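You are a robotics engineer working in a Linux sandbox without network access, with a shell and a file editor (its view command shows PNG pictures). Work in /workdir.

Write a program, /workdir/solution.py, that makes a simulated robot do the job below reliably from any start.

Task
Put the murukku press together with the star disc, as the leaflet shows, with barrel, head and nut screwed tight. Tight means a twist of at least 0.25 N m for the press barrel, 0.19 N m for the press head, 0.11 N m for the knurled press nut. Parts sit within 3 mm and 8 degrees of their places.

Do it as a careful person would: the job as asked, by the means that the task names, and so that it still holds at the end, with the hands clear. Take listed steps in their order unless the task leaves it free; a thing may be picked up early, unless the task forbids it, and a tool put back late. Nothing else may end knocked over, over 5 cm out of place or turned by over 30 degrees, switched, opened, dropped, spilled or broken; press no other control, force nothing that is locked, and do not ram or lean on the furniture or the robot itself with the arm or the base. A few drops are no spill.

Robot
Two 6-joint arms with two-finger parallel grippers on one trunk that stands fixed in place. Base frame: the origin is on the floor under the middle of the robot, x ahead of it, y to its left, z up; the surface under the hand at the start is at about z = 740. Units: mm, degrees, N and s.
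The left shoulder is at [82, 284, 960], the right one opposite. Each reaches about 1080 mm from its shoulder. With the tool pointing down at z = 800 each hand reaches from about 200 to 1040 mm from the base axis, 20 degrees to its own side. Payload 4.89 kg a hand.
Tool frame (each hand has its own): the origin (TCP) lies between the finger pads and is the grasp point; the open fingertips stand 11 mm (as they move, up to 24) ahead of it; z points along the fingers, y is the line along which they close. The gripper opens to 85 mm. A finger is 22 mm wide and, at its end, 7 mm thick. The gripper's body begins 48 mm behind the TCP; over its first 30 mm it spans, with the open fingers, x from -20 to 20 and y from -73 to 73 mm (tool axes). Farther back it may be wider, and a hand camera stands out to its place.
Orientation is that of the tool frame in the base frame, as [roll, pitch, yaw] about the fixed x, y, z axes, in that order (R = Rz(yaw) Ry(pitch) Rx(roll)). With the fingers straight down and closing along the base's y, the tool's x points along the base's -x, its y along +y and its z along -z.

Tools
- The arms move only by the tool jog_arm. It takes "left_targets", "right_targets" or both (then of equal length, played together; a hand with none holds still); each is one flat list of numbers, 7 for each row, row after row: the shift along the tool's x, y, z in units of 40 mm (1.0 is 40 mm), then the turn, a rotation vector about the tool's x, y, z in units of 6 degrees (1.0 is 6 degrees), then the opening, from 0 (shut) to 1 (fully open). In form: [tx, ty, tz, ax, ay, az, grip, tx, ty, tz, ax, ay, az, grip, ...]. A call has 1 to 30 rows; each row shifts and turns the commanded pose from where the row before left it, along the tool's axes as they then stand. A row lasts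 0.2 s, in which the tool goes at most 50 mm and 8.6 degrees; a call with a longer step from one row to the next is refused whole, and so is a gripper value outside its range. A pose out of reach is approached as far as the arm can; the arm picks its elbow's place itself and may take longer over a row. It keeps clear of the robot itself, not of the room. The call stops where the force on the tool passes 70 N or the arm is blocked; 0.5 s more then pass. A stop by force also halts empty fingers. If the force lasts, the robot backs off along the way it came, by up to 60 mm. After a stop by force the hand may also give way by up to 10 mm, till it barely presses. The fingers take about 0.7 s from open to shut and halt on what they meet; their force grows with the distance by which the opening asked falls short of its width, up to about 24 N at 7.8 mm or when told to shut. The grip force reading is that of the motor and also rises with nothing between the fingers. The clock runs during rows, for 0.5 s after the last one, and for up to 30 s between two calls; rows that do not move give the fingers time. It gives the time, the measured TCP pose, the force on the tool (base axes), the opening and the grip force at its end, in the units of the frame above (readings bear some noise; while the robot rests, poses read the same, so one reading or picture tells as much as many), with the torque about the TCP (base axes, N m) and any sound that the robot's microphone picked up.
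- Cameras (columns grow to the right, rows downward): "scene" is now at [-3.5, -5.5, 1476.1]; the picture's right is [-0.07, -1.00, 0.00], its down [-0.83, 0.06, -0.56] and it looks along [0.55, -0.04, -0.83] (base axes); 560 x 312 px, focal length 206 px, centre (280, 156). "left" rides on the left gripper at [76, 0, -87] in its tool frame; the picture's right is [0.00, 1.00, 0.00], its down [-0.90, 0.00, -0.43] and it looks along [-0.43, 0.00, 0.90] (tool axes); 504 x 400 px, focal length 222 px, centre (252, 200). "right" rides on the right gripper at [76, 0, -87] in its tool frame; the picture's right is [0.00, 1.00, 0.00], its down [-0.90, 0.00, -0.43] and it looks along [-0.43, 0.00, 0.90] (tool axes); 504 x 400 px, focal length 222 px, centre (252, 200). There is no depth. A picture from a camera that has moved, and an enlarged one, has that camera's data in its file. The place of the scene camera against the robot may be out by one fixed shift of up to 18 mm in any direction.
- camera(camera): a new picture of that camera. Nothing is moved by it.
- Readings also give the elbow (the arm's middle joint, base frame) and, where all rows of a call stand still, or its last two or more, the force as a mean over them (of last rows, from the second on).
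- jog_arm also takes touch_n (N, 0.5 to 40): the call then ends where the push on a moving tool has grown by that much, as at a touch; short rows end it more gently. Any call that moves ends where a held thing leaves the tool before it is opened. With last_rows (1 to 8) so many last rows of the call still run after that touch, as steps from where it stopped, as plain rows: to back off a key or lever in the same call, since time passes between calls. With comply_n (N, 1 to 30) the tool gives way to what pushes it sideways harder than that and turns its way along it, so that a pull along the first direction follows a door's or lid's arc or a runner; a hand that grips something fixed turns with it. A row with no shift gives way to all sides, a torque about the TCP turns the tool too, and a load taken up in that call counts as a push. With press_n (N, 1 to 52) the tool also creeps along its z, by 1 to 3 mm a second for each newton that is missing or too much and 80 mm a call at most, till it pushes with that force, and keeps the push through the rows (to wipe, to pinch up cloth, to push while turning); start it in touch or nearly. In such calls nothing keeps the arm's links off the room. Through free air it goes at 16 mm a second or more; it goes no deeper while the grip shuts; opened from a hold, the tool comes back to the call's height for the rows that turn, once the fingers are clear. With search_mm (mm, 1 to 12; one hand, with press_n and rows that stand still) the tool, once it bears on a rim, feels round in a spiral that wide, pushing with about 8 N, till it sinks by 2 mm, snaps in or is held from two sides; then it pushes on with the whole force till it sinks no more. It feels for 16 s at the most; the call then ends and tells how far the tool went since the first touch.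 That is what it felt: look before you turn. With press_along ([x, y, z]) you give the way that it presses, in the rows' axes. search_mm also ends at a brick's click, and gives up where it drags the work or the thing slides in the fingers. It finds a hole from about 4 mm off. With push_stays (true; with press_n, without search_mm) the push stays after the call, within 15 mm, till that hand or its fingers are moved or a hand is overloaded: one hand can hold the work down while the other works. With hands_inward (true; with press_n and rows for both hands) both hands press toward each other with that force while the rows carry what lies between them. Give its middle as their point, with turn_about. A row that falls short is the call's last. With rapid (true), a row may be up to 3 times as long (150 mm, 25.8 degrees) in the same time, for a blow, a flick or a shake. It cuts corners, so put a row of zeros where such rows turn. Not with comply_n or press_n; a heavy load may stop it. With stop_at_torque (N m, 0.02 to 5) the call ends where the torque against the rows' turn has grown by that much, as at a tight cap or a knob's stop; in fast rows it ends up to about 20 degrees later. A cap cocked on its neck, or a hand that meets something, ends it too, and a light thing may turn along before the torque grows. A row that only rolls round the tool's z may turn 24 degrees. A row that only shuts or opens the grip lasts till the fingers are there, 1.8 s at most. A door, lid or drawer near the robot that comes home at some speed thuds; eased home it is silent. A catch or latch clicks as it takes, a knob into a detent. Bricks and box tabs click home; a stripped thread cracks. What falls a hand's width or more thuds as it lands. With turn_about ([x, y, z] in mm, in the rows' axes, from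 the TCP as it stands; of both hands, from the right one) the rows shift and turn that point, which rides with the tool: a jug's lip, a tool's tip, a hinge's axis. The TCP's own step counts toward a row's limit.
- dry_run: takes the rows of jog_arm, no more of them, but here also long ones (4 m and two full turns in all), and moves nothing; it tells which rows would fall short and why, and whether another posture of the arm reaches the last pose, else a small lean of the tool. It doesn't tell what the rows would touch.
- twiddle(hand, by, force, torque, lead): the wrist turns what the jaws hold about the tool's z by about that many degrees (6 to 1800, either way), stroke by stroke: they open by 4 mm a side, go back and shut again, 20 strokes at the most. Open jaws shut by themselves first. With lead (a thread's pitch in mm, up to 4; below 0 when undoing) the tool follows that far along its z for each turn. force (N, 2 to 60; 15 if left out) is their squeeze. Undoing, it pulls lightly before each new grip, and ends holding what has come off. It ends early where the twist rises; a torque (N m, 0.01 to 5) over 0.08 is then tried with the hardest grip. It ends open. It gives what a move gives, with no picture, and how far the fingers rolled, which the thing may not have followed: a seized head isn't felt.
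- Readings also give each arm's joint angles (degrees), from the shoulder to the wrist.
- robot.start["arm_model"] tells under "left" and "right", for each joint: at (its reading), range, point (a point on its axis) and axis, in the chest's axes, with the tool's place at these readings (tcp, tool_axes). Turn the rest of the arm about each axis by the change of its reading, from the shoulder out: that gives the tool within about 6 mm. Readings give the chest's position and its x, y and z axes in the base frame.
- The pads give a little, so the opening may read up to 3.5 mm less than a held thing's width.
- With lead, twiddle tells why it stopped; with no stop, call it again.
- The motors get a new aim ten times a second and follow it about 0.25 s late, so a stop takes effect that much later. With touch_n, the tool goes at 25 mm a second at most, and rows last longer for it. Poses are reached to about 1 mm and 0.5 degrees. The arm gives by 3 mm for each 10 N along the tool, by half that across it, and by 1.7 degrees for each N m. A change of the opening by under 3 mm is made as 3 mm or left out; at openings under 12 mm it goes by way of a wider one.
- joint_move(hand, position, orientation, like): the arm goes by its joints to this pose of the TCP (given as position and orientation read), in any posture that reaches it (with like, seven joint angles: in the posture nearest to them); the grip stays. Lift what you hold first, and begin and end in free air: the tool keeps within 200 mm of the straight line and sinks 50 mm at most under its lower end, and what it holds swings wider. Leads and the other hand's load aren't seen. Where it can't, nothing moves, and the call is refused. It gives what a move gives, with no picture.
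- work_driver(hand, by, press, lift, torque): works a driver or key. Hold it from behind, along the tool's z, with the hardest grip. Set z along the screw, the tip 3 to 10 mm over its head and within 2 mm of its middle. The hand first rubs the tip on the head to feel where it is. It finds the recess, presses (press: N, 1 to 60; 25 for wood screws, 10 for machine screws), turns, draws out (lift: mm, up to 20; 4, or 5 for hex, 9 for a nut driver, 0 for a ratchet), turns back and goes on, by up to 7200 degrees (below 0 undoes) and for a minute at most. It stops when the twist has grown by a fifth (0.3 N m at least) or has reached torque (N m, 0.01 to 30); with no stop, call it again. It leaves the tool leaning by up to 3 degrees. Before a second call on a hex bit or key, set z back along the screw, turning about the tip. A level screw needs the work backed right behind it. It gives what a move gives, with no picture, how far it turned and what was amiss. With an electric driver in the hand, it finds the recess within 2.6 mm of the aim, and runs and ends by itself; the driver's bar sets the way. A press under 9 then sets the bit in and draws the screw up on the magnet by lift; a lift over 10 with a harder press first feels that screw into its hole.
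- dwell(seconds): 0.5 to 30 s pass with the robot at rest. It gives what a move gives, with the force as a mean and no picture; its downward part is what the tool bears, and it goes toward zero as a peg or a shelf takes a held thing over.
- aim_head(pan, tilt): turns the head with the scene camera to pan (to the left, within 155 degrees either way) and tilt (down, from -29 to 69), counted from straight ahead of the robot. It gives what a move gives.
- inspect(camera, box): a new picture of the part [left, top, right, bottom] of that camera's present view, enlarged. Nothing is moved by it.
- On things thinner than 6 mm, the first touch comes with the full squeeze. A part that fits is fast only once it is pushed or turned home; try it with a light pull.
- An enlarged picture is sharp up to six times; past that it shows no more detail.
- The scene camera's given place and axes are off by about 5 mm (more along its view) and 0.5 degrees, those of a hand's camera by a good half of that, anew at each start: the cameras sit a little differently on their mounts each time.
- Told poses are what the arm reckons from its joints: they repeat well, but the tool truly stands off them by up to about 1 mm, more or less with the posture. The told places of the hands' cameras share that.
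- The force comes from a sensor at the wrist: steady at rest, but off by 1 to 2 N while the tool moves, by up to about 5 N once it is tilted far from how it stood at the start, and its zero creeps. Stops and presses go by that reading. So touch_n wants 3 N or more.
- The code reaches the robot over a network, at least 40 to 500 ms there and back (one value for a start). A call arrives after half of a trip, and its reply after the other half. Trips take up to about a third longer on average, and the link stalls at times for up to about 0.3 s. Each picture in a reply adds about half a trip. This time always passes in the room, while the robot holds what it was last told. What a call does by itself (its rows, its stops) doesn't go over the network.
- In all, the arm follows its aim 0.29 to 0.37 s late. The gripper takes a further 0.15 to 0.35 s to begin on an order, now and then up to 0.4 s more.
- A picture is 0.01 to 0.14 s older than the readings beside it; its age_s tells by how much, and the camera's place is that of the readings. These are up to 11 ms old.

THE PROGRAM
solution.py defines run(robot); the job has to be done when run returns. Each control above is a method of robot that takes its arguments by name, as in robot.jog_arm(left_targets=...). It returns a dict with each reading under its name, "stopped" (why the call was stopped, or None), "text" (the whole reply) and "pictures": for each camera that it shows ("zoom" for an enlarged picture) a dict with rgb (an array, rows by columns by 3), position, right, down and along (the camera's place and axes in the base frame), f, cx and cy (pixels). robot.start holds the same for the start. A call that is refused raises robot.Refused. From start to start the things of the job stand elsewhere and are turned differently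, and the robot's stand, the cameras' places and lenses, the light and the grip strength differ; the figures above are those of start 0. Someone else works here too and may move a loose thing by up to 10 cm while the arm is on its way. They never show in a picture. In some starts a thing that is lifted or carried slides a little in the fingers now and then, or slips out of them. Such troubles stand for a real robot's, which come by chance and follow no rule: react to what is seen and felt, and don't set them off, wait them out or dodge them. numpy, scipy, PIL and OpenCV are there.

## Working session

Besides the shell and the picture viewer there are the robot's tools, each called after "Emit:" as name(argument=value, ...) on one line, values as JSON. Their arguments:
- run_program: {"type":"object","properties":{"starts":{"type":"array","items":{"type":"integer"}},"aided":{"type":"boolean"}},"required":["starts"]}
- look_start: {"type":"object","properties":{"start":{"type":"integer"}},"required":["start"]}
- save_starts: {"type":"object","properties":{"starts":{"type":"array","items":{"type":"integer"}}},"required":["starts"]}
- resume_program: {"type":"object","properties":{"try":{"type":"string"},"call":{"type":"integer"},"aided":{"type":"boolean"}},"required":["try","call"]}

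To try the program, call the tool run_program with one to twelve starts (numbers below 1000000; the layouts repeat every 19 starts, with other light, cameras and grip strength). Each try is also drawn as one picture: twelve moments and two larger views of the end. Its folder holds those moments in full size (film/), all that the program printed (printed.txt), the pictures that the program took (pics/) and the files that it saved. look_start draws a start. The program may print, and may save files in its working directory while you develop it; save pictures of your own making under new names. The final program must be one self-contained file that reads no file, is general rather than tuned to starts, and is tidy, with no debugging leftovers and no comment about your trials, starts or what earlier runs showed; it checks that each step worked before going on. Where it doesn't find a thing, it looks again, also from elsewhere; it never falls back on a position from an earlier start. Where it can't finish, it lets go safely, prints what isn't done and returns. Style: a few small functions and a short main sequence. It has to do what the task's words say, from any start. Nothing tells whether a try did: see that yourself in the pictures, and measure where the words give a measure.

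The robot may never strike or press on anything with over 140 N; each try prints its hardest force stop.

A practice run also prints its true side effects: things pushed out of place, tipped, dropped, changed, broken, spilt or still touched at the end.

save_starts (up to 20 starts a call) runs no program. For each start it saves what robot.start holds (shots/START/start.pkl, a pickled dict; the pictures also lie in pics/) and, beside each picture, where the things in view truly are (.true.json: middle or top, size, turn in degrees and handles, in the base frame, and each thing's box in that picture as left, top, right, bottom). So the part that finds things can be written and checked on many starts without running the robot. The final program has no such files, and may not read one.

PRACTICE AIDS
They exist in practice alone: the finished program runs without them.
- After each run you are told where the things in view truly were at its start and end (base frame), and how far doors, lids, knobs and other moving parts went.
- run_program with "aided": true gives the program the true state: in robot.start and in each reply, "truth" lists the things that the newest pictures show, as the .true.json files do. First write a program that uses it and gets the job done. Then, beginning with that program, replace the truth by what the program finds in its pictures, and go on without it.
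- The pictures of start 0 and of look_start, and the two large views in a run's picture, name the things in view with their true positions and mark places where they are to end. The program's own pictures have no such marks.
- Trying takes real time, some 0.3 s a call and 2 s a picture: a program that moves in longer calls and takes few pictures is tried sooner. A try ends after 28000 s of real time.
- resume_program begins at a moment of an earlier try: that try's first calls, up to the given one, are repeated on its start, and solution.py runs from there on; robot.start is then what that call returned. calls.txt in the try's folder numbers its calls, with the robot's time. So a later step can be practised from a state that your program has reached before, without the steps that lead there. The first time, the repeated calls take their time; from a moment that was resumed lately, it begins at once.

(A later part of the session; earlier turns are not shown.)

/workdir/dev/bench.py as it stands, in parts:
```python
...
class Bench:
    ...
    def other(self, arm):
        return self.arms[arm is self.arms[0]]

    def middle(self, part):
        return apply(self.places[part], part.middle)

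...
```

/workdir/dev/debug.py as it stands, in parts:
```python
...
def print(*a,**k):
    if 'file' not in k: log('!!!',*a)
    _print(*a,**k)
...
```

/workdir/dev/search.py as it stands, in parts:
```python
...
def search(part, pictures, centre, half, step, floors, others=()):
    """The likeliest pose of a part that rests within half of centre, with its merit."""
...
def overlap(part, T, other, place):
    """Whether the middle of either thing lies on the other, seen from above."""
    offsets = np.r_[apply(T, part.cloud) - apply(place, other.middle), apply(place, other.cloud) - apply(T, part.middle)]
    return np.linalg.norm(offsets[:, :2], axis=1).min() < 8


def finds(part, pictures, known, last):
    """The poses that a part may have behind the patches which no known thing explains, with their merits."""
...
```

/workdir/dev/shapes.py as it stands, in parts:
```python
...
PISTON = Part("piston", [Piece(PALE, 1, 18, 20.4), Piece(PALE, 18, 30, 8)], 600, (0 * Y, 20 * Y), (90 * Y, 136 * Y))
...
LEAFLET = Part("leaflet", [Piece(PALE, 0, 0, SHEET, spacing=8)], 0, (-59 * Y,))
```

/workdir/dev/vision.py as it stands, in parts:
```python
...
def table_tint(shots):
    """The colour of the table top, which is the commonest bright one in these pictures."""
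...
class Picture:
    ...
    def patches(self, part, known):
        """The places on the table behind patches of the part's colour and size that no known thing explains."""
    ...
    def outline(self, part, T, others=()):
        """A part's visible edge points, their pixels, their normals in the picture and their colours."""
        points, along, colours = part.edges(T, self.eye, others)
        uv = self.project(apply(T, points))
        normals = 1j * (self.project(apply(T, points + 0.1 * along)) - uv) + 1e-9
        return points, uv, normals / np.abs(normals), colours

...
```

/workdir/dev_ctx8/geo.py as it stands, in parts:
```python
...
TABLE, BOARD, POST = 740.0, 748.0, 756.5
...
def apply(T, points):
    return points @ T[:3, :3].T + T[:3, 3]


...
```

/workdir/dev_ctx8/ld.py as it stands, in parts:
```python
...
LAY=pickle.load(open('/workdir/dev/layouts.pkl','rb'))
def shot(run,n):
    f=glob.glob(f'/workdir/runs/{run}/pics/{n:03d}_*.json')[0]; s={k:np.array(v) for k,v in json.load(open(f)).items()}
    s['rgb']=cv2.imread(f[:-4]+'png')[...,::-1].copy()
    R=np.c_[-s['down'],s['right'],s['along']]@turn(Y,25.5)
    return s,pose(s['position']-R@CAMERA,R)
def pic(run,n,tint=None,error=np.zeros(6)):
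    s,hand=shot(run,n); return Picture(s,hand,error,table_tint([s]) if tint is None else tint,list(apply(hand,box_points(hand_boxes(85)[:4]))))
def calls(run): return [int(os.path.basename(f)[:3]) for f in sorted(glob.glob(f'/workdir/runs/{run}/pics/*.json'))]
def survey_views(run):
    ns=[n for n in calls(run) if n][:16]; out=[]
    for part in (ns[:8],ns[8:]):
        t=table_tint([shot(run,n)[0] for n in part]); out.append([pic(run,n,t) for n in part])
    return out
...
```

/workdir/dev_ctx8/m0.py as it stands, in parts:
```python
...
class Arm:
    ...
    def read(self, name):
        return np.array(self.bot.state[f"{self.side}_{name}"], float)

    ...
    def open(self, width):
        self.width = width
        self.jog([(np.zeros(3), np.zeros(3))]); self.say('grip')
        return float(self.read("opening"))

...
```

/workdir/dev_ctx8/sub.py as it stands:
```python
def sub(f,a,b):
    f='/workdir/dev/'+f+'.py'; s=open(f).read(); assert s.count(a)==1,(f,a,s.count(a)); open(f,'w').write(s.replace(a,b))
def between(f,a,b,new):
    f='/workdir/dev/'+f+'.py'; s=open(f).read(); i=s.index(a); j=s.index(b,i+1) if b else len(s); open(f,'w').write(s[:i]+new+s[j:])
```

```bash
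cd /workdir && cat dev/arm.py dev/hands.py
```

```text
# ---------------------------------------------------------------- the arms

def hand_boxes(width):
    """The hand as boxes in the tool's axes (low and high corner, mirrored in y), from the fingertips back."""
    tip, half = fingertip(width), width / 2
    return np.array([[(-11, half, tip - 37), (11, half + 7, tip)], [(-11, half, tip - 37), (11, half + 13, tip - 6)],
                     [(-16, half, -60), (16, half + 31, tip - 36)], [(-20, 0, -100), (20, 70, -48)],
                     [(20, 0, -116), (97, 21, -81)], [(-55, 0, -122), (37, 15, -82)], [(-38, 0, -290), (38, 38, -100)]])


def box_points(boxes, count=2):
    """A grid of points in each of these boxes and in their mirror images."""
    return np.array([box(*np.linspace(low, high, count).T) * [1, side, 1] for low, high in boxes for side in (1, -1)])


def between(a, b, roll, share):
    """The pose at this share of the way from a to b, the wrist rolling by roll degrees in all."""
    swing = rotvec(a[:3, :3].T @ b[:3, :3] @ turn(UP, -roll))
    return pose(a[:3, 3] + share * (b - a)[:3, 3], a[:3, :3] @ turn(swing * share) @ turn(UP, roll * share))


def route(a, b, roll, stations, step):
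    """Poses from a to b, one for each row, through stations (share of the way, height)."""
    span = np.linalg.norm((b - a)[:2, 3])
    angle = abs(roll) + np.linalg.norm(rotvec(a[:3, :3].T @ b[:3, :3] @ turn(UP, -roll)))
    poses = []
    for first, last in zip(stations, stations[1:]):
        share, rise = np.abs(np.subtract(last, first))
        rows = int(np.ceil(max(np.hypot(share * span, rise) / step, share * angle / 8.3)))
        for share, height in np.linspace(first, last, rows + 1)[1:]:
            poses.append(between(a, b, roll, share))
            poses[-1][2, 3] = height
    return poses


def stations(a, b, lifts):
    """Up from a, across, and down to b, by these two lifts; the height changes near the higher end."""
    first, last = lifts + [a[2, 3], b[2, 3]]
    near, far = np.minimum(np.array([130, 260]) / (np.linalg.norm((b - a)[:2, 3]) + 1), 1)
    bends = (near, far) if first > last else (1 - far, 1 - near)
    return [(0, a[2, 3]), (0, first), (bends[0], first), (bends[1], last), (1, last), (1, b[2, 3])]


def gaps(points, boxes, T):
    """How far each point, and lastly the boards, lie from a hand made of these boxes."""
    local = apply(np.linalg.inv(T), points)
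    local[:, 1] = np.abs(local[:, 1])
    beyond = np.maximum(boxes[:, :1] - local, local - boxes[:, 1:])
    distances = np.linalg.norm(np.maximum(beyond, 0), axis=2) + np.minimum(beyond.max(2), 0)
    return np.r_[distances.min(0), apply(T, box_points(boxes[2:]))[..., 2].min() - BOARD]


def back(T, distance):
    """A hand's pose drawn back along its fingers."""
    return T @ pose(-distance * UP)


class Arm:
    """One arm with its gripper and camera, and the part that it carries."""

    def __init__(self, robot, readings, side):
        self.robot, self.readings, self.side, self.sign = robot, readings, side, 1 if side == "left" else -1
        self.model = {key: np.array(value, float) for key, value in robot.start["arm_model"][side].items()}
        self.sense = np.sign(self.model["axis"][6] @ self.model["tool_axes"][2])
        self.width, self.error, self.tint = 85.0, np.zeros(6), np.ones(3, np.float32)
        self.part = self.in_hand = self.taken_at = None

    def call(self, name, **arguments):
        try:
            reply = getattr(self.robot, name)(**arguments)
        except self.robot.Refused as refusal:
            raise Trouble(f"{name} was refused: {refusal}") from refusal
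        self.readings.update(reply)
        return reply

    def rest(self):
        """Wait a moment for fresh readings."""
        self.call("dwell", seconds=0.7)
        return self

    def read(self, name):
        return np.array(self.readings[f"{self.side}_{name}"], float)

    @property
    def pose(self):
        return pose(self.read("position"), Rotation.from_euler("xyz", self.read("orientation"), True).as_matrix())

    def links(self, angles):
        """The joints' places and axes, and the tool's pose, at these joint angles."""
        T, points, axes = pose(self.readings["chest position"]), [], []
        for point, axis, change in zip(self.model["point"], self.model["axis"], angles - self.model["at"]):
            points.append(apply(T, point))
            axes.append(T[:3, :3] @ axis)
            T = T @ pose(point, turn(axis, change)) @ pose(-point)
        return np.array(points), np.array(axes), T @ pose(self.model["tcp"], self.model["tool_axes"].T)

    def solve(self, goal):
        """Joint angles for a pose, or None where it is out of reach or folds the arm onto the robot."""
        angles = np.array([0, 15, 0, 90, 105, 90, 0.0])
        for _ in range(25):
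            points, axes, T = self.links(angles)
            error = np.r_[(goal - T)[:3, 3] / 300, (goal - T)[:3, 2]]
            if np.abs(error).max() < 1e-3:
                angles[6] = self.sense * bearing(goal[:3, 0] @ T[:3, :2])
                low, high = self.model["range"].T
                free = 20 < angles[3] < 157.5 and points[5, 0] > 110
                return angles if free and np.all((1.02 * angles >= low) & (1.02 * angles <= high)) else None
            J = np.c_[np.cross(axes, T[:3, 3] - points) / 300, np.cross(axes, T[:3, 2])][:6].T
            step = np.degrees(np.linalg.solve(J.T @ J + 1e-3 * np.eye(6), J.T @ error))
            angles[:6] += step * min(1, 20 / np.abs(step).max())
        return None

    def wrist_gap(self, points, T):
        """How far the forearm and the wrist's housings stay from these points and from the boards, with the hand at T."""
        angles = self.solve(T)
        if angles is None:
            return np.inf
        elbow, first, second = self.links(angles)[0][3:6]
        third = back(T, 242)[:3, 3]
        ends = (elbow + first) / 2, 1.2 * first - 0.2 * second, 1.3 * second - 0.3 * third
        axes = np.linspace(ends, (first, second, third), 7).reshape(-1, 3)
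        return min(np.linalg.norm(points[:, None] - axes, axis=2).min(), axes[:, 2].min() - BOARD - 20) - 55

    def boxes(self):
        """The hand as boxes, with one more round the part that it carries."""
        boxes = hand_boxes(self.read("opening"))
        if not self.part:
            return boxes
        points = apply(self.in_hand, self.part.points)
        points[:, 1] = np.abs(points[:, 1])
        return np.r_[boxes, [[points.min(0) * [1, 0, 1], points.max(0)]]]

    def roll_to(self, angle):
        """The roll about the tool's z that brings the last joint to this angle."""
        return self.sense * (angle - self.read("joint angles")[6])

    def targets(self, poses):
        """The rows that lead through these poses, split into calls."""
        steps = [np.linalg.inv(a) @ b for a, b in zip([self.pose, *poses], poses)]
        rows = np.round([[*step[:3, 3] / 40, *rotvec(step[:3, :3]) / 6, self.width / 85] for step in steps], 6)
        return [{f"{self.side}_targets": rows[first:first + 30].ravel().tolist()} for first in range(0, len(rows), 30)]

    def reaches(self, goal):
        angles = self.solve(goal)
        if angles is None:
            return False
        poses = [between(self.pose, goal, self.roll_to(angles[6]), share) for share in np.linspace(0.2, 1, 5)]
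        return "no clear posture" not in self.call("dry_run", **self.targets(poses)[0])["text"]

    def follow(self, poses, **options):
        """Go through these poses, one in each row; returns why the arm stopped early, if it did."""
        for targets in self.targets(poses):
            stopped = self.call("jog_arm", **targets, **options)["stopped"]
            if self.part and (self.read("opening") < 8 or "left the tool" in (stopped or "")):
                raise Trouble(f"the {self.part.name} slipped out of the fingers")
            if stopped and not options:
                raise Trouble(f"the {self.side} arm was stopped: {stopped}")
            if stopped:
                return stopped
        return None

    def go(self, goal, step=40, **options):
        """Go straight to a pose nearby."""
        start = self.pose
        return self.follow(route(start, goal, 0, [(0, start[2, 3]), (1, goal[2, 3])], step), **options)

    def swing(self, point, axis, degrees, rate, **options):
        """Turn the hand about a line, by rate degrees in a row."""
        start, angles = self.pose, np.linspace(0, degrees, int(np.ceil(abs(degrees) / rate)) + 1)[1:]
        return self.follow([pose(point, turn(axis, angle)) @ pose(-point) @ start for angle in angles], **options)

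    def roll(self, degrees, rate, **options):
        return self.swing(self.pose[:3, 3], self.pose[:3, 2], degrees, rate, **options)

    def open(self, width, **options):
        self.part = None
        if self.width != min(width, 85):
            self.width = min(width, 85)
            self.follow([self.pose], **options)

    def grip(self, width, **options):
        self.open(0, **options)
        if not -5 < self.read("opening") - width < 2.5:
            raise Trouble(f"the {self.side} hand closed to {self.read('opening'):.0f} mm instead of {width:.0f} mm")

    def twist(self, point):
        """The torque on the hand about the upright line through a point, in N m."""
        return (self.read("ft_torque") + np.cross(self.read("position") - point, self.read("contact_force")) / 1000)[2]

    def shoot(self, window):
        return self.call("inspect", camera=self.side, box=[int(edge) for edge in window])["pictures"]["zoom"]

    def picture(self, shot, hand=None, hidden=()):
        hand = self.pose if hand is None else hand
        fingers = box_points(hand_boxes(self.read("opening"))[:4])
        return Picture(shot, hand, self.error, self.tint, [*apply(hand, fingers), *hidden])

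    def close_up(self, point, radius, hidden=()):
        """An enlarged picture of what lies within radius of a point."""
        view = turn(Y, 25.5) @ (apply(np.linalg.inv(self.pose), point) - CAMERA - self.error[:3])
        middle = np.clip(FRAME / 2 + FOCAL * np.array([view[1], -view[0]]) / view[2], 30, FRAME - 30)
        half = FRAME / FRAME[1] * max(FOCAL * radius / view[2], 34)
        return self.picture(self.shoot([*np.maximum(middle - half, 0), *np.minimum(middle + half, FRAME)]), None, hidden)


# ---------------------------------------------------------------- handling

# A grip on a part: the height on its axis, how far the fingertips pass that, the width, the hand's leans and
# azimuths in the part's frame, and how far the grip lies beside the axis.
Hold = namedtuple("Hold", "height depth width leans azimuths aside", defaults=((0,), range(0, 360, 15), 0))

ANY_LEAN, STEEP = (0, 15, -15, 25, -25, 35, -35), (-40, 50, -32, 58, -70, 85, -85, -100, 115, -118, 135, -135)
TOP_HOLDS = {RING: Hold(12, 6, 57, ANY_LEAN), DISC: Hold(1, 7, 47, (0, 8, -8)), BARREL: Hold(78, 12, 48),
             PISTON: Hold(27, 5, 16, (0, 12, -12, 20, -20)), HEAD: Hold(62, 6, 22, ANY_LEAN),
             CRANK: Hold(7, 4.5, 21.6, ANY_LEAN, (180, 0)), WASHER: Hold(1, 6.5, 18, (0,), (180, 0)),  # across its rail
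             NUT: Hold(9, 4.5, 22, ANY_LEAN), GRIP: Hold(20, 6, 17.5, ANY_LEAN)}
SIDE_HOLDS = {BARREL: Hold(66, 12, 48, (-60, -70, -50, 60, 70)), HEAD: Hold(8, 8, 57, (-65, -75, -58, 75, 85)),
              PISTON: Hold(11, 4, 41, STEEP)}
LOW_HOLDS = {DISC: Hold(14, 9, 47, (60, 56)), WASHER: Hold(14, 9, 18, (60, 56)), NUT: Hold(6, 2, 22, STEEP),
             CRANK: Hold(6, 3, 70.4, STEEP, (90, 270), 24.4), GRIP: Hold(12, 0, 17.5, STEEP)}

# Heights of each part's foot over the table: where it enters, below which it is in, down to which the hand feels
# for its place, where it is let go and where it ends.
Fit = namedtuple("Fit", "entry inside deepest stop seat")
FITS = {DISC: Fit(24, 27, 18, 24, 4), BARREL: Fit(18, 14, 8.5, 12, 6), PISTON: Fit(96, 92, 72, 72, 6),
        HEAD: Fit(96, 92, 84, 90, 84), CRANK: Fit(174, 170, 144, 150, 150), WASHER: Fit(174, 171.5, 161, 167, 162),
        NUT: Fit(174, 172.4, 165, 171, 164), GRIP: Fit(188, 184, 156, 162, 162)}
PIN = np.array([51.7, 0, 0])


def hold_point(hold):
    return hold.aside * X + hold.height * UP


def hold_pose(hold, azimuth, lean=0):
    return back(pose(hold_point(hold), tool(azimuth, lean)), fingertip(hold.width) - hold.depth)


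def hold_for(part, T, towards):
    """From above; from the side where a part is to be turned; with the pads' corners where a small one has fallen."""
    fallen = T[2, 3] < BOARD + 4 if part in (DISC, WASHER) else tilt(T) > 45
    return {**TOP_HOLDS, **SIDE_HOLDS, **LOW_HOLDS}[part] if fallen or np.any(towards) else TOP_HOLDS[part]


def grasps(part, T, hold, towards):
    """The ways to take a part as it lies: cost, hand pose and the part's pose."""
    ends = [T, T @ pose(2 * part.middle, turn(Y, 180))] if part in (BARREL, GRIP) and hold != TOP_HOLDS[part] else [T]
    tips, floor = box_points(hand_boxes(hold.width)[:2]), apply(T, part.points)[:, 2].min()
    floor -= 8 if part in (DISC, WASHER) else 5 * (part not in (RING, BARREL, HEAD))
    for end, (rank, lean), azimuth in product(ends, enumerate(hold.leans), hold.azimuths):
        hand = end @ hold_pose(hold, azimuth, lean)
        if end[:3, 2] @ towards >= 0 and apply(hand, tips)[..., 2].min() > floor:
            yield 5 * rank + 15 * (part is CRANK and azimuth == 0), hand, end


def way_in(hand):
    return [hand, moved(hand, 30 * UP), back(hand, 40), moved(back(hand, 40), 35 * UP)]


def close_in(arm, goal, width):
    """Bring the open fingers to a part from just behind it, feeling the way, and grip it."""
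    if not arm.go(back(goal, 9), 3, touch_n=4) and not arm.go(goal, 1.5, touch_n=4):
        return arm.grip(width)
    if (goal - arm.pose)[:3, 3] @ goal[:3, 2] > 7:
        raise Trouble(f"the {arm.side} hand met something on its way in")
    return arm.grip(width, press_n=3)


def pinch(arm, goal, width):
    """Lower the open fingers until their corners touch the surface beside a low part, and grip it."""
    arm.go(moved(goal, 8 * UP), 5)
    arm.go(moved(goal, -6 * UP), 1, touch_n=3)
    arm.grip(width)


def pick(bench, arm, part, towards=np.zeros(3)):
    """Take a loose part and lift it clear; tells whether it stood upright.

    Given a direction, it is taken from the side by the end that points that way."""
    pictures = bench.look(arm, part)
    hold = hold_for(part, bench.places[part], towards)
    take, spare = (pinch, 10) if hold in LOW_HOLDS.values() else (close_in, 24 if part is RING else 16)
    opening = min(hold.width + spare, 85)
    hand, T = bench.choose(arm, grasps(part, bench.places[part], hold, towards), opening, way_in, [part])
    arm.open(opening)
    bench.travel(arm, back(hand, 35))
    middle = apply(T, part.middle)
    pictures.append(arm.close_up(middle, part.size + 12))
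    others = bench.neighbours(part, middle)
    seen, _ = fit(part, T, pictures, [2] * 6, others, 1.2)
    if fit(part, seen, pictures[-1:], [1] * 6, others, 1.2)[1] < 0.18:
        raise Trouble(f"the {part.name} has been moved")
    take(arm, moved(hand, apply(seen - T, hold_point(hold))), hold.width)
    arm.part, arm.in_hand, arm.taken_at = part, np.linalg.inv(arm.pose) @ seen, arm.pose
    arm.in_hand[1, 3] -= apply(arm.in_hand, hold_point(hold))[1]
    del bench.places[part]
    arm.go(moved(arm.pose, 30 * UP), 10)
    return tilt(T) < 45


def sight_part(arm):
    """Correct the pose of the carried part in the hand from a picture."""
    part, hand = arm.part, arm.pose
    picture = arm.close_up(apply(hand @ arm.in_hand, part.middle), part.size + 12)
    T, support = fit(part, hand @ arm.in_hand, [picture], [2, 1, 1, 1, 3, 1], reach=2, axes=hand[:3, :3])
    if support < 0.15:
        raise Trouble(f"the {part.name} has shifted in the fingers")
    arm.in_hand = np.linalg.inv(hand) @ T


def release(arm, spare=12):
    """Open the fingers and draw them back."""
    arm.open(max(arm.width, arm.read("opening") + spare * (arm.width == 0)))
    arm.go(back(arm.pose, 40), 10)


def set_down(bench, arm, hand):
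    """Lower the carried part by touch onto what lies under this pose of the hand, and let go."""
    part = arm.part
    bench.travel(arm, moved(hand, 30 * UP))
    if not arm.go(moved(hand, 10 * UP), 3, touch_n=4):
        arm.go(moved(hand, -8 * UP), 1, touch_n=3)
    bench.places[part] = arm.pose @ arm.in_hand
    release(arm)


def put(bench, arm, spots, slants):
    """Put the carried part on the freest of these spots on the table, at the least of these slants that leaves room."""
    points, part, options = bench.obstacles(arm), arm.part, []
    for spot, slant, sign, yaw in product(spots, slants, (1, -1), range(0, 360, 30)):
        room = np.linalg.norm((points - spot)[:, :2], axis=1).min()
        T = pose(R=turn(UP, yaw) @ turn(arm.in_hand[1, :3], sign * slant)) @ pose(-part.middle)
        if room > 55 or len(spots) == 1:
            options.append((max(80 - room, 0) + slant * (2 if slant < 45 else 4),
                            moved(T, spot - UP * apply(T, part.points)[:, 2].min()) @ np.linalg.inv(arm.in_hand)))
    set_down(bench, arm, *bench.choose(arm, options, arm.read("opening") + 12, way_in))
    if tilt(bench.places[part]) < 45 and not part.period:
        bench.places[part] = pose(bench.places[part][:3, 3] * [1, 1, 0] + TABLE * UP)


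def put_aside(bench, arm, slants=(0, 10, 15, 25, 32, 55, 75, 90)):
    """Put the carried part beside the press; unless told otherwise, as nearly upright as the hand can."""
    bench.park(bench.other(arm))
    radius, angles = (135, range(60, 151, 30)) if HEAD in bench.fitted else (100, range(0, 181, 30))
    put(bench, arm, [bench.site + turn(UP, -angle) @ X * radius for angle in angles], slants)


def turn_over(bench, arm):
    """Stand the carried barrel aside, lay it down, take it by its other end and stand it up again."""
    put_aside(bench, arm)
    pick(bench, arm, BARREL, UP)
    put_aside(bench, arm, [90])
    pick(bench, arm, BARREL, -bench.places[BARREL][:3, 2])
    put_aside(bench, arm)


def seat(bench, part):
    """The point on the table under a part's place in the press."""
    return apply(bench.places[CRANK], PIN) * [1, 1, 0] + TABLE * UP if part is GRIP else bench.site


def seated(bench, part):
    return pose(bench.site + FITS[part].seat * UP)


def placing(bench, arm, part):
    """How to turn the carried part, upright, so that the hand has room over its place."""
    def swept(hand):
        return [hand, moved(hand, (FITS[part].entry - FITS[part].stop + 30) * UP)]

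    options = []
    for yaw in range(0, 360, 15):
        T = pose(seat(bench, part) + FITS[part].stop * UP, turn(UP, yaw))
        options.append((-30 * arm.sign * T[1, 0] * (part is CRANK), T @ np.linalg.inv(arm.in_hand), T[:3, :3]))
    return bench.choose(arm, options, arm.read("opening") + 12, swept, bench.fitted)[1]


def insert(bench, arm, part):
    """Lower the carried part into its place by sight and touch, trying a little to the side where it catches.

    Returns the height that its foot came to, and how it is turned."""
    entry, inside, deepest, *_ = FITS[part]
    R = placing(bench, arm, part)

    def aim(height, offset=(0, 0)):
        return pose(seat(bench, part) + [*offset, height], R) @ np.linalg.inv(arm.in_hand)

    def sight():
        sight_part(arm)
        bench.sight_press(arm, entry - 15)
        if part is GRIP:
            sight_crank(bench, arm)

    def lower(offset):
        arm.go(aim(entry + 6, offset))
        arm.go(aim(entry + 3, offset))
        arm.go(aim(deepest, offset), 1, touch_n=3)
        return (arm.pose @ arm.in_hand)[2, 3] - TABLE

    bench.travel(arm, aim(entry + 30))
    sight()
    if part in (WASHER, NUT):  # a touch on the stud's top tells how deep they sit in the fingers
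        error = lower(4.5 * arm.pose[:2, 1]) - entry
        arm.in_hand = moved(arm.in_hand, -np.clip(error, -4, 4) * arm.pose[2, :3])
    for offset in [(0, 0), (0, 0), *(turn(UP, 137.5 * k)[:2, 0] * (0.7 + 0.12 * k) for k in range(10))]:
        arm.go(aim(entry + 9), 10)
        sight()
        height = lower(offset)
        if height < inside:
            return height, R
    raise Trouble(f"the {part.name} does not go into its place")


def push_crank(bench, arm):
    """Push down a crank that has caught on the spindle, with a fingertip on either side of the stud."""
    hand = seated(bench, CRANK) @ hold_pose(Hold(12, 0, 12), bearing(arm.pose[:3, 0]))
    arm.open(12)
    bench.travel(arm, back(hand, 20))
    arm.go(back(hand, -4), 1, touch_n=6)
    arm.go(back(hand, 40), 10)


def sight_crank(bench, arm):
    """Find in a picture how the clamped crank is turned about the spindle."""
    carried = [apply(arm.pose @ arm.in_hand, arm.part.points)] if arm.part else []
    picture = arm.close_up(bench.middle(CRANK), 50 if arm.part else 80, carried)
    others = [(part, bench.places[part]) for part in (HEAD, NUT)]
    yaws = bearing(bench.places[CRANK][:3, 0]) + (np.arange(-10, 11, 5) if arm.part else np.arange(0, 360, 5))
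    T, support = max((fit(CRANK, pose(bench.site + FITS[CRANK].seat * UP, turn(UP, yaw)), [picture],
                          [1, 1, 0.3, 0.2, 0.2, 3], others) for yaw in yaws), key=lambda item: item[1])
    if support < 0.2:
        raise Trouble("the crank is not where it was")
    bench.places[CRANK] = T


def sits(bench, arm, part):
    """Whether two pictures show a part where it should sit."""
    T, top = bench.places[part], max(apply(bench.places[thing], thing.points)[:, 2].max() for thing in bench.fitted)
    arm.open(85)
    pictures = []
    for _ in bench.viewpoints(arm, apply(T, part.middle), top, 76 if part is PISTON else 25):
        bench.sight_press(arm, min(T[2, 3] - TABLE + part.middle[2], 110))
        pictures.append(arm.close_up(bench.middle(part), part.size + 12))
    T = bench.places[part]
    seen, support = fit(part, T, pictures, [1, 1, 3, 5, 5, 5], bench.neighbours(part, T[:3, 3]))
    bench.places[part] = seen if part is CRANK else T
    play = [3.5, 3.5, 8 if part is WASHER else 3.5]  # the nut takes a washer down the stud
    return support > 0.12 and np.linalg.norm(apply(seen - T, part.middle) / play) < 1 and tilt(seen) < 10
```

```bash
cd /workdir && cat dev/steps.py; cat dev/t_survey.py; cat dev/debug.py; cat dev/ins.sh; ls runs | tail -30
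```

```text
# ---------------------------------------------------------------- screwing

# The twist asked for and the one aimed at; the push, the twist that ends the running in and its most strokes;
# how the other hand holds the press (heights from the table); and the hold for the last turn.
Thread = namedtuple("Thread", "tight aim push snug strokes steady hold")
THREADS = {BARREL: Thread(0.25, 0.35, 8, 0.14, 5, Hold(16.3, 9.5, 57, (62,)), Hold(88, 9, 48)),
           HEAD: Thread(0.19, 0.33, 6, 0.12, 5, Hold(47, 12, 48, (70,)), Hold(5, 11, 57, (-50,))),
           NUT: Thread(0.11, 0.145, 4, 0.08, 10, Hold(91, 11, 57, (72,)), TOP_HOLDS[NUT])}


def steady(bench, arm, hold):
    """Take hold of the press from the arm's own side."""
    def way(hand):
        return [hand, back(hand, 28), back(hand, 55)]

    if arm.width:
        bench.park(bench.other(arm))
        arm.open(85)
        grips = [(abs(aside) / 4, hold_pose(hold, (aside - 102) * arm.sign, hold.leans[0])) for aside in range(-45, 46, 9)]
        hand, grip = bench.choose(arm, [(cost, pose(bench.site) @ T, T) for cost, T in grips], 85, way, bench.fitted)
        bench.travel(arm, back(hand, 55))
        bench.sight_press(arm, hold.height + 10)
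        close_in(arm, pose(bench.site) @ grip, hold.width)


def run_in(bench, arm, part):
    """Spin a part down its thread from above, stroke by stroke, until it resists."""
    thread, hold = THREADS[part], TOP_HOLDS[part]
    hand = hold_pose(hold, 180)
    arm.open(hold.width + 14)
    bench.travel(arm, back(seated(bench, part) @ hand, 35))
    arm.roll(arm.roll_to(-165 * arm.sense), 20)
    bench.sight_press(arm, min(FITS[part].seat + hold.height, 110))
    for stroke in range(thread.strokes):
        arm.roll(arm.roll_to(-165 * arm.sense), 20)
        goal = seated(bench, part) @ hold_pose(hold, bearing(arm.pose[:3, 0]))
        if stroke:
            arm.go(goal)
            arm.grip(hold.width)
        else:
            close_in(arm, goal, hold.width)
        stopped = arm.roll(330, 12, press_n=thread.push, stop_at_torque=thread.snug)
        arm.open(hold.width + 14)
        if stopped:
            break
    bench.places[part] = seated(bench, part)
    release(arm)


def tighten(bench, arm, part):
    """Turn a part in small steps until a wrist measures a twist well over the one asked for.

    A leaning hand's reading drifts as it swings; there the hand that holds the press measures."""
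    thread = THREADS[part]
    hold, lean = thread.hold, thread.hold.leans[0]
    hand = hold_pose(hold, bearing(bench.other(arm).pose[:3, 0]) + 20, lean)
    meter, sign = (bench.other(arm), -1) if lean else (arm, 1)
    arm.open(hold.width + 16)
    bench.travel(arm, back(seated(bench, part) @ hand, 40))
    bench.sight_press(arm, min(FITS[part].seat + hold.height, 110))
    zero = np.mean([meter.rest().twist(bench.site) for _ in range(5)])
    close_in(arm, seated(bench, part) @ hand, hold.width)
    twists = [0, 0]
    while len(twists) < 22 and np.mean(twists[-3:]) < thread.aim:
        arm.swing(bench.site, -UP, 2.4, 1.2)
        twists.append(sign * (meter.twist(bench.site) - zero))
    release(arm, 16)
    if np.mean(twists[-3:]) < 1.15 * thread.tight:
        raise Trouble(f"the {part.name} does not come tight")


# ---------------------------------------------------------------- the job

def calibrate_hand(bench, arm):
    """Measure how a hand's camera sits, from pictures of the ring taken with the hand turned three ways."""
    pictures = []
    bench.park(bench.other(arm))
    arm.open(85)
    for azimuth, height, aside in (190, 60, 0), (190, 100, -50), (100, 60, 0), (100, 100, 50), (280, 60, 0), (280, 100, 50):
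        bench.travel(arm, pose(bench.site + height * UP, tool(azimuth * arm.sign)) @ pose(aside * Y))
        pictures.append(arm.close_up(bench.site + 9 * UP, 55))
    score, T = search(RING, pictures[:1], bench.site, 18, 2, [TABLE])
    if score < 0.2:
        raise Trouble("the ring is not where it was put")
    error, T = calibrate(RING, pose(T[:3, 3] * [1, 1, 0] + TABLE * UP), pictures)
    if min(merit(RING, T, [picture]) for picture in pictures) < 0.15:
        raise Trouble("the pictures of the ring disagree")
    arm.error = error
    bench.shift_press(T[:3, 3] - bench.site)


def set_ring(bench, ring):
    """Stand the ring in the open between the two hands, and use it to check their cameras."""
    bench.fitted.clear()
    if DISC not in bench.places:
        bench.survey()
    if DISC not in bench.places:
        raise Trouble("the star disc is nowhere to be seen")
    bench.site = bench.middle(DISC) * [1, 1, 0] + [130, -250, TABLE]
    bench.wall = bench.site + WALL
    arm, other = bench.roles(ring)
    pick(bench, arm, ring)
    put(bench, arm, [bench.site], [0])
    bench.fitted.append(ring)
    bench.places[ring], bench.worker = pose(bench.site), arm
    calibrate_hand(bench, arm)
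    calibrate_hand(bench, other)


def check_seat(bench, part):
    """See that a part sits in its place; if it doesn't, it counts as loose again."""
    if not (sits(bench, bench.worker, part) or sits(bench, bench.worker, part)):
        bench.fitted.remove(part)
        raise Trouble(f"the {part.name} does not sit in its place")


def fit_part(bench, part):
    """Fetch a part, stand it up first if it lies, put it in its place and see that it sits there.

    Only one end of the barrel has the ring's thread: the other one sinks too deep, and is turned up."""
    *_, stop, end = FITS[part]
    for _ in range(5):
        if part in bench.fitted:
            return check_seat(bench, part)
        if part is BARREL and DISC not in bench.fitted:
            fit_part(bench, DISC)
        arm, other = bench.roles(part)
        if part is GRIP:
            steady(bench, other, THREADS[NUT].steady)
        if not pick(bench, arm, part):
            put_aside(bench, arm)
            continue
        height, R = insert(bench, arm, part)
        if part is BARREL and height < stop - 1.8:
            arm.go(moved(arm.pose, 25 * UP), 5)
            turn_over(bench, arm)
            bench.worker = arm
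            check_seat(bench, DISC)
            continue
        bench.places[part], bench.worker = pose(seat(bench, part) + (stop if part in THREADS else end) * UP, R), arm
        bench.fitted.append(part)
        release(arm, 7 if part is PISTON else 12)
        if part is CRANK and height > stop + 4:
            push_crank(bench, arm)
    raise Trouble(f"the {part.name} does not catch the thread")


def screw(bench, part):
    """Run a part in, then tighten it while the other hand holds the press."""
    if part not in bench.fitted:
        fit_part(bench, part)
    arm, other = bench.worker, bench.other(bench.worker)
    bench.park(other)
    if part is NUT:
        steady(bench, other, THREADS[part].steady)
    run_in(bench, arm, part)
    steady(bench, other, THREADS[part].steady)
    tighten(bench, arm, part)
    bench.park(other)
    if not sits(bench, arm, part):
        raise Trouble(f"the {part.name} is not screwed down")
    if part is NUT:
        sight_crank(bench, arm)


def free_hands(bench):
    """Put down what a hand carries, let go of what it holds, and draw it out from among the things."""
    for arm in sorted(bench.arms, key=lambda arm: arm.part is not None):
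        if arm.part and arm.rest().read("opening") < 8:
            bench.places[arm.part] = pose(arm.pose[:3, 3] * [1, 1, 0] + TABLE * UP)
            arm.open(85)
        if arm.part in SIDE_HOLDS:
            put_aside(bench, arm)
        elif arm.part:
            set_down(bench, arm, arm.taken_at)
        elif not arm.width or gaps(bench.obstacles(arm), arm.boxes(), arm.pose).min() < 12:
            release(arm, 16)


def attempt(bench, step, part, tries=7):
    for again in range(tries):
        part.upset = again > 0
        try:
            free_hands(bench)
            if again and bench.fitted and step is not withdraw:
                bench.find_press()
            if again and step is screw:
                bench.worker = bench.other(bench.worker)
            if again == 2 and step is not withdraw:
                bench.survey()
            step(bench, part)
            return True
        except Trouble as trouble:
            print(f"{step.__name__} ({part.name}): {trouble}")
    return False


def withdraw(bench, _):
    bench.withdraw()


STEPS = [(set_ring, RING), (fit_part, DISC), (fit_part, BARREL), (screw, BARREL), (fit_part, PISTON), (fit_part, HEAD),
         (screw, HEAD), (fit_part, CRANK), (fit_part, WASHER), (fit_part, NUT), (screw, NUT), (fit_part, GRIP)]


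def run(robot):
    bench, steps = Bench(robot), list(STEPS)
    while steps and attempt(bench, *steps[0]):
        del steps[0]
    attempt(bench, withdraw, RING)
    print("Not done: " + ", ".join(f"{step.__name__} ({part.name})" for step, part in steps) if steps else "Done.")
exec(open('/workdir/dev/ld.py').read())
import time
cv2.setNumThreads(1)
TN={'ring':'press ring','star disc':'star disc','barrel':'press barrel','piston':'press piston','head':'press head','crank':'press crank','washer':'press washer','nut':'knurled press nut','grip':'crank grip'}
_finds=finds
def finds(p,*a):
    for i in _finds(p,*a): F.append((p,*i)); yield i
for d in sys.argv[1:]:
    run=os.path.basename(d); L=LAY[int(run.split('start')[1])%19]; views=survey_views(run); out=[]; F=[]; t0=time.time()
    ns=[n for n in calls(run) if n]; tints=[table_tint([shot(run,n)[0] for n in q]) for q in (ns[:8],ns[8:16])]
    s,T=search(LEAFLET,[pic(run,ns[16],tints[0])],(880,150),200,5,[TABLE]); b=Bench.__new__(Bench); b.places={LEAFLET:T} if s>.1 else {}
    b.update(LOOSE,views,0)
    for thing in LOOSE:
        if thing not in b.places: out.append(thing.name[:2]+' MISSING'); continue
        if thing.name not in TN: out.append('' if abs(np.linalg.norm(b.middle(thing)-L['star disc']['centre'])-90)<15 else 'SPARE!'); continue
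        c=L.get(TN[thing.name],{}).get('centre') or np.add(L['star disc']['centre'],[90,-50,0]); ok=lambda U:np.linalg.norm((apply(U,thing.middle)-c)[:2])<20
        g=max([0]+[v for p,v,U in F if p is thing and ok(U)]); w=max([0]+[v for p,v,U in F if p is thing and not ok(U) and not any(overlap(p,U,q,V) for q,V in b.places.items() if q is not LEAFLET)])
        out.append('%s %2.0f/%-2.0f%s'%(thing.name[:2],100*g,100*w,'!' if not ok(b.places[thing]) else '?' if g<1.4*w else ' '))
    print(run[:3],run[9:],*['%.2f'%np.log(t[2]/t[0]) for t in tints],'le %.2f'%s,*out,'%.0fs'%(time.time()-t0),flush=True)
# DEBUG
import pickle, sys, time, os
cv2.setNumThreads(1)
np.set_printoptions(precision=1, suppress=True, linewidth=200)
TN={'ring':'press ring','star disc':'star disc','barrel':'press barrel','piston':'press piston','head':'press head','crank':'press crank','washer':'press washer','nut':'knurled press nut','grip':'crank grip'}
ALL=[RING,DISC,HEAD,BARREL,*SPARES,PISTON,CRANK,NUT,GRIP,WASHER,LEAFLET]
class D: truth={}; t=0; calls=0; n=0; bench=None; step=''; RESUME=None; STOP=None
def log(*a):
    with open('log.txt','a') as f: print('[%4.0f #%d]'%(D.t,D.calls),*a,file=f)
def tr(part):
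    t=D.truth.get(TN.get(part.name))
    return t and np.array(t['centre'],float)
def err(part,T):
    c=tr(part)
    return '' if c is None else 'est-true %s tilt %.1f/%s'%(apply(T,part.middle)-c,tilt(T),D.truth[TN[part.name]]['tilt'])
_call=Arm.call
def call(a,name,**k):
    D.calls+=1; r=_call(a,name,**k); D.t=r.get('time',D.t)
    for t in r.get('truth') or []:
        o=D.truth.get(t['name'])
        if o and t['name'] not in [TN.get(p.name) for p in D.bench.fitted+[x.part for x in D.bench.arms if x.part]] and t['name']!='towel' and np.linalg.norm(np.subtract(o['centre'],t['centre']))>4: log('   MOVED',t['name'],o['centre'],'->',t['centre'],'tilt',t['tilt'])
        D.truth[t['name']]=t
    if name=='jog_arm':
        opts={x:v for x,v in k.items() if 'targets' not in x}
        extra=' | '.join(l for l in r['text'].split('\n') if l and 'joints allow' not in l and not l.startswith('hardest') and not l.startswith(('right_','left_','chest','head pan','time','stopped','truth')))[:150]
        if r['stopped'] or extra or 'press_n' in opts or 'stop_at_torque' in opts:
            log('     jog',a.side[0],sys._getframe(3).f_code.co_name,*opts.values(),a.read('position'),'F',a.read('contact_force'),'Tz %.2f'%a.read('ft_torque')[2],'op',a.read('opening'),'q7 %.0f'%a.read('joint angles')[6],'STOP '+r['stopped'][11:70] if r['stopped'] else '',extra)
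    return r
Arm.call=call
def overlay(p,part,T,others=()):
    im=p.shot['rgb'][...,::-1].astype(np.float32)/255; im=(np.clip(im/np.percentile(im,99),0,1)**.7*255).astype(np.uint8)
    fr=p.layers(1)[-1].real<.5; im[fr,0]=np.minimum(255,im[fr,0].astype(int)+50)
    for q in p.outline(part,T,others)[1]:
        if abs(q)<3000: cv2.circle(im,(int(q.real*8),int(q.imag*8)),8,(0,255,0),-1,cv2.LINE_AA,3)
    return im
def keep(tag,part,T0,T,pictures,args=(),others=()):
    D.n+=1; os.makedirs('dbg',exist_ok=True); name='dbg/%03d_%s_%s'%(D.n,tag,part.name.replace(' ',''))
    cv2.imwrite(name+'.jpg',np.hstack([overlay(p,part,T,others) for p in pictures]))
    ps=[(dict(p.shot,rgb=cv2.imencode('.jpg',p.shot['rgb'],[1,97])[1]),p.hand,p.covers,p.eye,p.axes,(p.shot['rgb']/(p.rgb+1e-6)).reshape(-1,3).max(0)) for p in pictures]
    b=D.bench
    pickle.dump(dict(tag=tag,part=part.name,T0=T0,T=T,pics=ps,args=args,others=[(o.name,U) for o,U in others],truth=D.truth,step=D.step,fitted=[(p.name,b.places[p]) for p in b.fitted]),open(name+'.pkl','wb'))
    return D.n
_fit=fit
def fit(part,T,pictures,doubt,others=(),reach=2.5,axes=np.eye(3)):
    R,s=_fit(part,T,pictures,doubt,others,reach,axes); who=sys._getframe(1).f_code.co_name
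    if who not in ('<listcomp>','search','still_there','<genexpr>'):
        n=keep(who,part,T,R,pictures,(doubt,reach,axes),others)
        e=err(part,R) if part.name!='press' else '' if tr(RING) is None else 'est-true %s'%(R[:2,3]-tr([p for p in (RING,BARREL,HEAD) if p in D.bench.fitted][-1])[:2])
        log('   fit%d'%n,who,part.name,'sup %.2f'%s,'shift',apply(R,part.middle)-apply(T,part.middle),'turn %.1f'%np.linalg.norm(rotvec(R[:3,:3]@T[:3,:3].T)),e)
    return R,s
_search=search
def search(part,pictures,*a):
    s,T=_search(part,pictures,*a); who=sys._getframe(1).f_code.co_name
    if who!='finds':
        n=keep(who,part,pose(np.r_[a[0],0][:3]),pose() if T is None else T,pictures,a[1:4]); log('   search%d'%n,who,part.name,'%.2f'%s,'' if T is None else '%s %s'%(apply(T,part.middle),err(part,T)))
    return s,T
_cal=calibrate
def calibrate(part,T,pictures):
    e,R=_cal(part,T,pictures); n=keep('calib',part,T,R,pictures); log('   calib%d'%n,e[:3],np.round(e[3:],2).tolist(),[round(float(merit(part,R,[p])),2) for p in pictures],err(part,R)); return e,R
def wrap(owner,name,after=None):
    f=globals()[name] if owner is None else getattr(owner,name)
    def g(*a,**k):
        if not after: log(' ',name,*[x.name if isinstance(x,Part) else x.side for x in a if isinstance(x,(Part,Arm))])
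        r=f(*a,**k)
        if after: after(r,*a)
        return r
    g.__name__=name
    globals().__setitem__(name,g) if owner is None else setattr(owner,name,g)
for n in ('pick','insert','sits','steady','run_in','tighten','set_down','calibrate_hand','turn_over','push_crank'): wrap(None,n)
wrap(Bench,'survey')
def updated(r,b,*a):
    s=' '.join('%s:%s'%(p.name[:2],'-' if p not in b.places else '%.0f'%np.linalg.norm(b.middle(p)-tr(p)) if tr(p) is not None else '%d,%d'%tuple(b.middle(p)[:2])) for p in ALL if p not in b.fitted)
    log('   update',s)
wrap(Bench,'update',updated)
def chosen(r,b,arm,*a):
    if len(a)>3 or arm.part: T=r[0]; log('   choose',T[:3,3],'az %.0f lean %.0f'%(bearing(T[:3,0]),np.degrees(np.arccos(-T[2,2]*.99999))*np.sign(T[2,0])))
wrap(Bench,'choose',chosen)
wrap(Arm,'grip',lambda r,a,w:log('     grip',a.side[0],a.read('position'),'op',a.read('opening'),'f',a.read('grip_force'),'F',a.read('contact_force')))
_tw=Arm.twist; D.tw=[]
wrap(Arm,'twist',lambda r,a,p:D.tw.append('%.2f'%r))
wrap(None,'insert',lambda r,*a:log('   height %.1f'%r[0]))
wrap(Arm,'open',lambda r,a,w:D.tw and (log('     twists',*D.tw),D.tw.clear()) or a.width and sys._getframe(2).f_code.co_name=='release' and log('     let go',a.side[0],a.read('position'),'op',a.read('opening')))
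_print=print
def print(*a,**k):
    if 'file' not in k: log('!!!',*a)
    _print(*a,**k)
_attempt=attempt
def attempt(b,step,part,*a):
    D.bench=b; D.step=step.__name__+' '+part.name; k=STEPS.index((step,part)) if (step,part) in STEPS else 99
    if D.RESUME:
        S=pickle.load(open(D.RESUME,'rb'))
        if k<S['k']: return True
        D.RESUME=None; b.places={ALL[i]:T for i,T in S['places'].items()}; b.fitted=[ALL[i] for i in S['fitted']]; b.site=S['site']; b.wall=b.site+WALL; b.worker=b.arms[S['worker']]; D.calls=S['calls']
        for x,v in zip(b.arms,S['arms']): x.error,x.tint,x.width=v
    if D.STOP is not None and D.STOP<k<99: return False
    log('STEP',k,D.step,'cpu %.0f'%time.process_time())
    pickle.dump(dict(k=k,calls=D.calls,places={ALL.index(p):T for p,T in b.places.items()},fitted=[ALL.index(p) for p in b.fitted],site=b.site,worker=int(getattr(b,'worker',0) is b.arms[1]),arms=[(x.error,x.tint,x.width) for x in b.arms]),open('state%d.pkl'%k,'wb'))
    r=_attempt(b,step,part,*a)
    if tr(RING) is not None: log('  truth',' '.join('%s %s t%s'%(p.name[:2],tr(p)-tr(RING)*[1,1,0]-TABLE*UP-[0,0,p.middle[2]],D.truth[TN[p.name]]['tilt']) for p in b.fitted[-2:] if tr(p) is not None))
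    return r
#!/bin/bash
# ins.sh run-prefix : insertion tries, twists and troubles per start
for d in runs/$1_start*; do echo -n "${d##*start}: "; awk '/  insert/{printf " %s", substr($NF,1,2)} /jog . lower.*STOP/{printf "."} /  height/{printf "%.0f", $NF} /twists/{printf " [%d:%s,%s,%s]", NF-7,$(NF-2),$(NF-1),$NF} /turn_over/{printf " FLIP"} /leant|blocked/{printf " LEANT"} /!!!/{printf " !"}' $d/log.txt; echo; grep -h MOVED $d/log.txt | awk '{print "      ", $0}' | grep -v "crank grip\|piston" | cut -c1-120; sed 's/^/    > /' $d/printed.txt; done
049_start47
049_start48
049_start49
049_start50
049_start51
049_start52
050_start0
051_start10
052_start4
053_start53
053_start54
053_start55
053_start57
053_start59
053_start63
053_start64
053_start65
054_start40
055_start40
056_start40
057_start53
058_start54
059_start56
059_start58
059_start60
059_start61
059_start62
059_start66
059_start67
059_start68
```

```bash
cd /workdir && cat dev/ld.py dev/sub.py && python - <<'E'
exec(open('dev/sub.py').read())
between('search','def overlap(','def finds(','''def overlap(part, T, other, place):
    """Whether the middle of either thing lies on the other, seen from above."""
    def on(points, middle):
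        return cv2.pointPolygonTest(cv2.convexHull(np.float32(points[:, :2])), middle[:2].tolist(), False) > 0

    return on(apply(T, part.points), apply(place, other.middle)) or on(apply(place, other.points), apply(T, part.middle))


''')
E
sed -n '/^def overlap/,/^def finds/p' dev/search.py; ./build.sh
```

```text
import pickle,sys,glob,numpy as np,cv2
src=''.join(open(f'/workdir/dev/{f}.py').read() for f in 'geo shapes vision search arm bench hands steps'.split())
exec(src)
np.set_printoptions(precision=1, suppress=True, linewidth=200)
PARTS={p.name:p for p in [*LOOSE,LEAFLET]}
def load(f):
    d=pickle.load(open(f,'rb')); ps=[]
    for shot,hand,covers,eye,axes,tint in d['pics']:
        p=Picture(dict(shot,rgb=cv2.imdecode(shot['rgb'],1)),hand,np.zeros(6),np.float32(tint),covers); p.eye,p.axes=eye,axes; ps.append(p)
    d['pics']=ps; d['others']=[(PARTS[n],T) for n,T in d['others']]
    return d
import json,os
LAY=pickle.load(open('/workdir/dev/layouts.pkl','rb'))
def shot(run,n):
    f=glob.glob(f'/workdir/runs/{run}/pics/{n:03d}_*.json')[0]; s={k:np.array(v) for k,v in json.load(open(f)).items()}
    s['rgb']=cv2.imread(f[:-4]+'png')[...,::-1].copy()
    R=np.c_[-s['down'],s['right'],s['along']]@turn(Y,25.5)
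    return s,pose(s['position']-R@CAMERA,R)
def pic(run,n,tint=None,error=np.zeros(6)):
    s,hand=shot(run,n); return Picture(s,hand,error,table_tint([s]) if tint is None else tint,list(apply(hand,box_points(hand_boxes(85)[:4]))))
def calls(run): return [int(os.path.basename(f)[:3]) for f in sorted(glob.glob(f'/workdir/runs/{run}/pics/*.json'))]
def survey_views(run):
    ns=[n for n in calls(run) if n][:16]; out=[]
    for part in (ns[:8],ns[8:]):
        t=table_tint([shot(run,n)[0] for n in part]); out.append([pic(run,n,t) for n in part])
    return out
def wide_of(run,p):
    for n in calls(run):
        j=json.load(open(glob.glob(f'/workdir/runs/{run}/pics/{n:03d}_*.json')[0]))
        if n and j['f']<240 and np.abs(np.array(j['position'])-p.shot['position']).max()<.15:
            q=pic(run,n,np.float32((p.shot['rgb']/(p.rgb+1e-6)).reshape(-1,3).max(0))); q.eye,q.axes=p.eye,p.axes; return q
def sub(f,a,b):
    f='/workdir/dev/'+f+'.py'; s=open(f).read(); assert s.count(a)==1,(f,a,s.count(a)); open(f,'w').write(s.replace(a,b))
def between(f,a,b,new):
    f='/workdir/dev/'+f+'.py'; s=open(f).read(); i=s.index(a); j=s.index(b,i+1) if b else len(s); open(f,'w').write(s[:i]+new+s[j:])
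def overlap(part, T, other, place):
    """Whether the middle of either thing lies on the other, seen from above."""
    def on(points, middle):
        return cv2.pointPolygonTest(cv2.convexHull(np.float32(points[:, :2])), middle[:2].tolist(), False) > 0

    return on(apply(T, part.points), apply(place, other.middle)) or on(apply(place, other.points), apply(T, part.middle))


def finds(part, pictures, known, last):
1329 ../solution.py
```

```bash
cd /workdir && cat > /tmp/b.py <<'E'
exec(open('/workdir/dev/ld.py').read())
run='053_start59'
views=survey_views(run); ns=[n for n in calls(run) if n]; tints=[table_tint([shot(run,n)[0] for n in q]) for q in (ns[:8],ns[8:16])]
lp=pic(run,ns[16],tints[0])
s,T=search(LEAFLET,[lp],(880,150),200,5,[TABLE]); print(s,apply(T,LEAFLET.middle),tints)
L=LAY[59%19]; print({k:(v['centre'],v.get('tilt')) for k,v in L.items()})
ims=[]
for p in views[0][:6]+[lp]:
    print(p.patches(PISTON,[(LEAFLET,T)]))
    im=p.shot['rgb'][...,::-1].copy()
    for q in p.outline(LEAFLET,T)[1]:
        if abs(q)<3000: cv2.circle(im,(int(q.real),int(q.imag)),1,(0,255,0),-1)
    m=cv2.cvtColor((p.colours[2]*255).astype(np.uint8),cv2.COLOR_GRAY2BGR)
    ims.append(cv2.resize(np.hstack([im,m]),(900,357)))
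ims.append(ims[0]*0)
cv2.imwrite('/tmp/o.png',np.vstack([np.hstack(ims[i:i+2]) for i in (0,2,6)]))
E
python /tmp/b.py
```

```text
0.344779605568824 [925.8 185.  872.6] [array([1.2, 1. , 0.8], dtype=float32), array([1.2, 1. , 0.8], dtype=float32)]
{'press ring': ([678.0, 42.0, 749.0], 0), 'star disc': ([590.0, 293.0, 758.0], 0), 'press piston': ([832.0, 175.0, 761.0], 20), 'press crank': ([712.0, -311.0, 767.0], 0), 'press washer': ([679.0, 241.0, 757.0], 0), 'crank grip': ([529.0, -321.0, 762.0], 0), 'press barrel': ([769.0, 300.0, 772.0], 90), 'press head': ([687.0, 341.0, 765.0], 109), 'knurled press nut': ([625.0, -342.0, 757.0], 0), 'ribbon disc': ([593.0, 383.0, 758.0], 0), 'press crank board': ([673.0, -319.0, 744.0], 0), 'press disc board': ([675.0, 291.0, 748.0], 0), 'sieve disc': ([588.0, 203.0, 758.0], 0), 'towel': ([948.0, -164.0, 763.0], None), 'murukku press leaflet': ([968.0, 188.0, 873.0], 0)}
[[589.4 205.8 760. ]]
[[589.4 205.5 760. ]
 [593.9 385.9 760. ]
 [697.4 147.7 760. ]
 [773.6 313.6 760. ]]
[[439.  -99.6 760. ]
 [589.6 206.  760. ]]
[[589.6 205.9 760. ]
 [594.  386.  760. ]
 [762.9 316.  760. ]]
[[294.  163.8 760. ]
 [315.3 187.6 760. ]
 [588.6 206.2 760. ]]
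[[289.7 170.8 760. ]
 [311.5 192.9 760. ]
 [287.9 406.9 760. ]
 [429.6 341.  760. ]
 [588.7 206.1 760. ]
 [588.8 387.3 760. ]]
[[588.4 205.9 760. ]
 [593.  385.2 760. ]]
```

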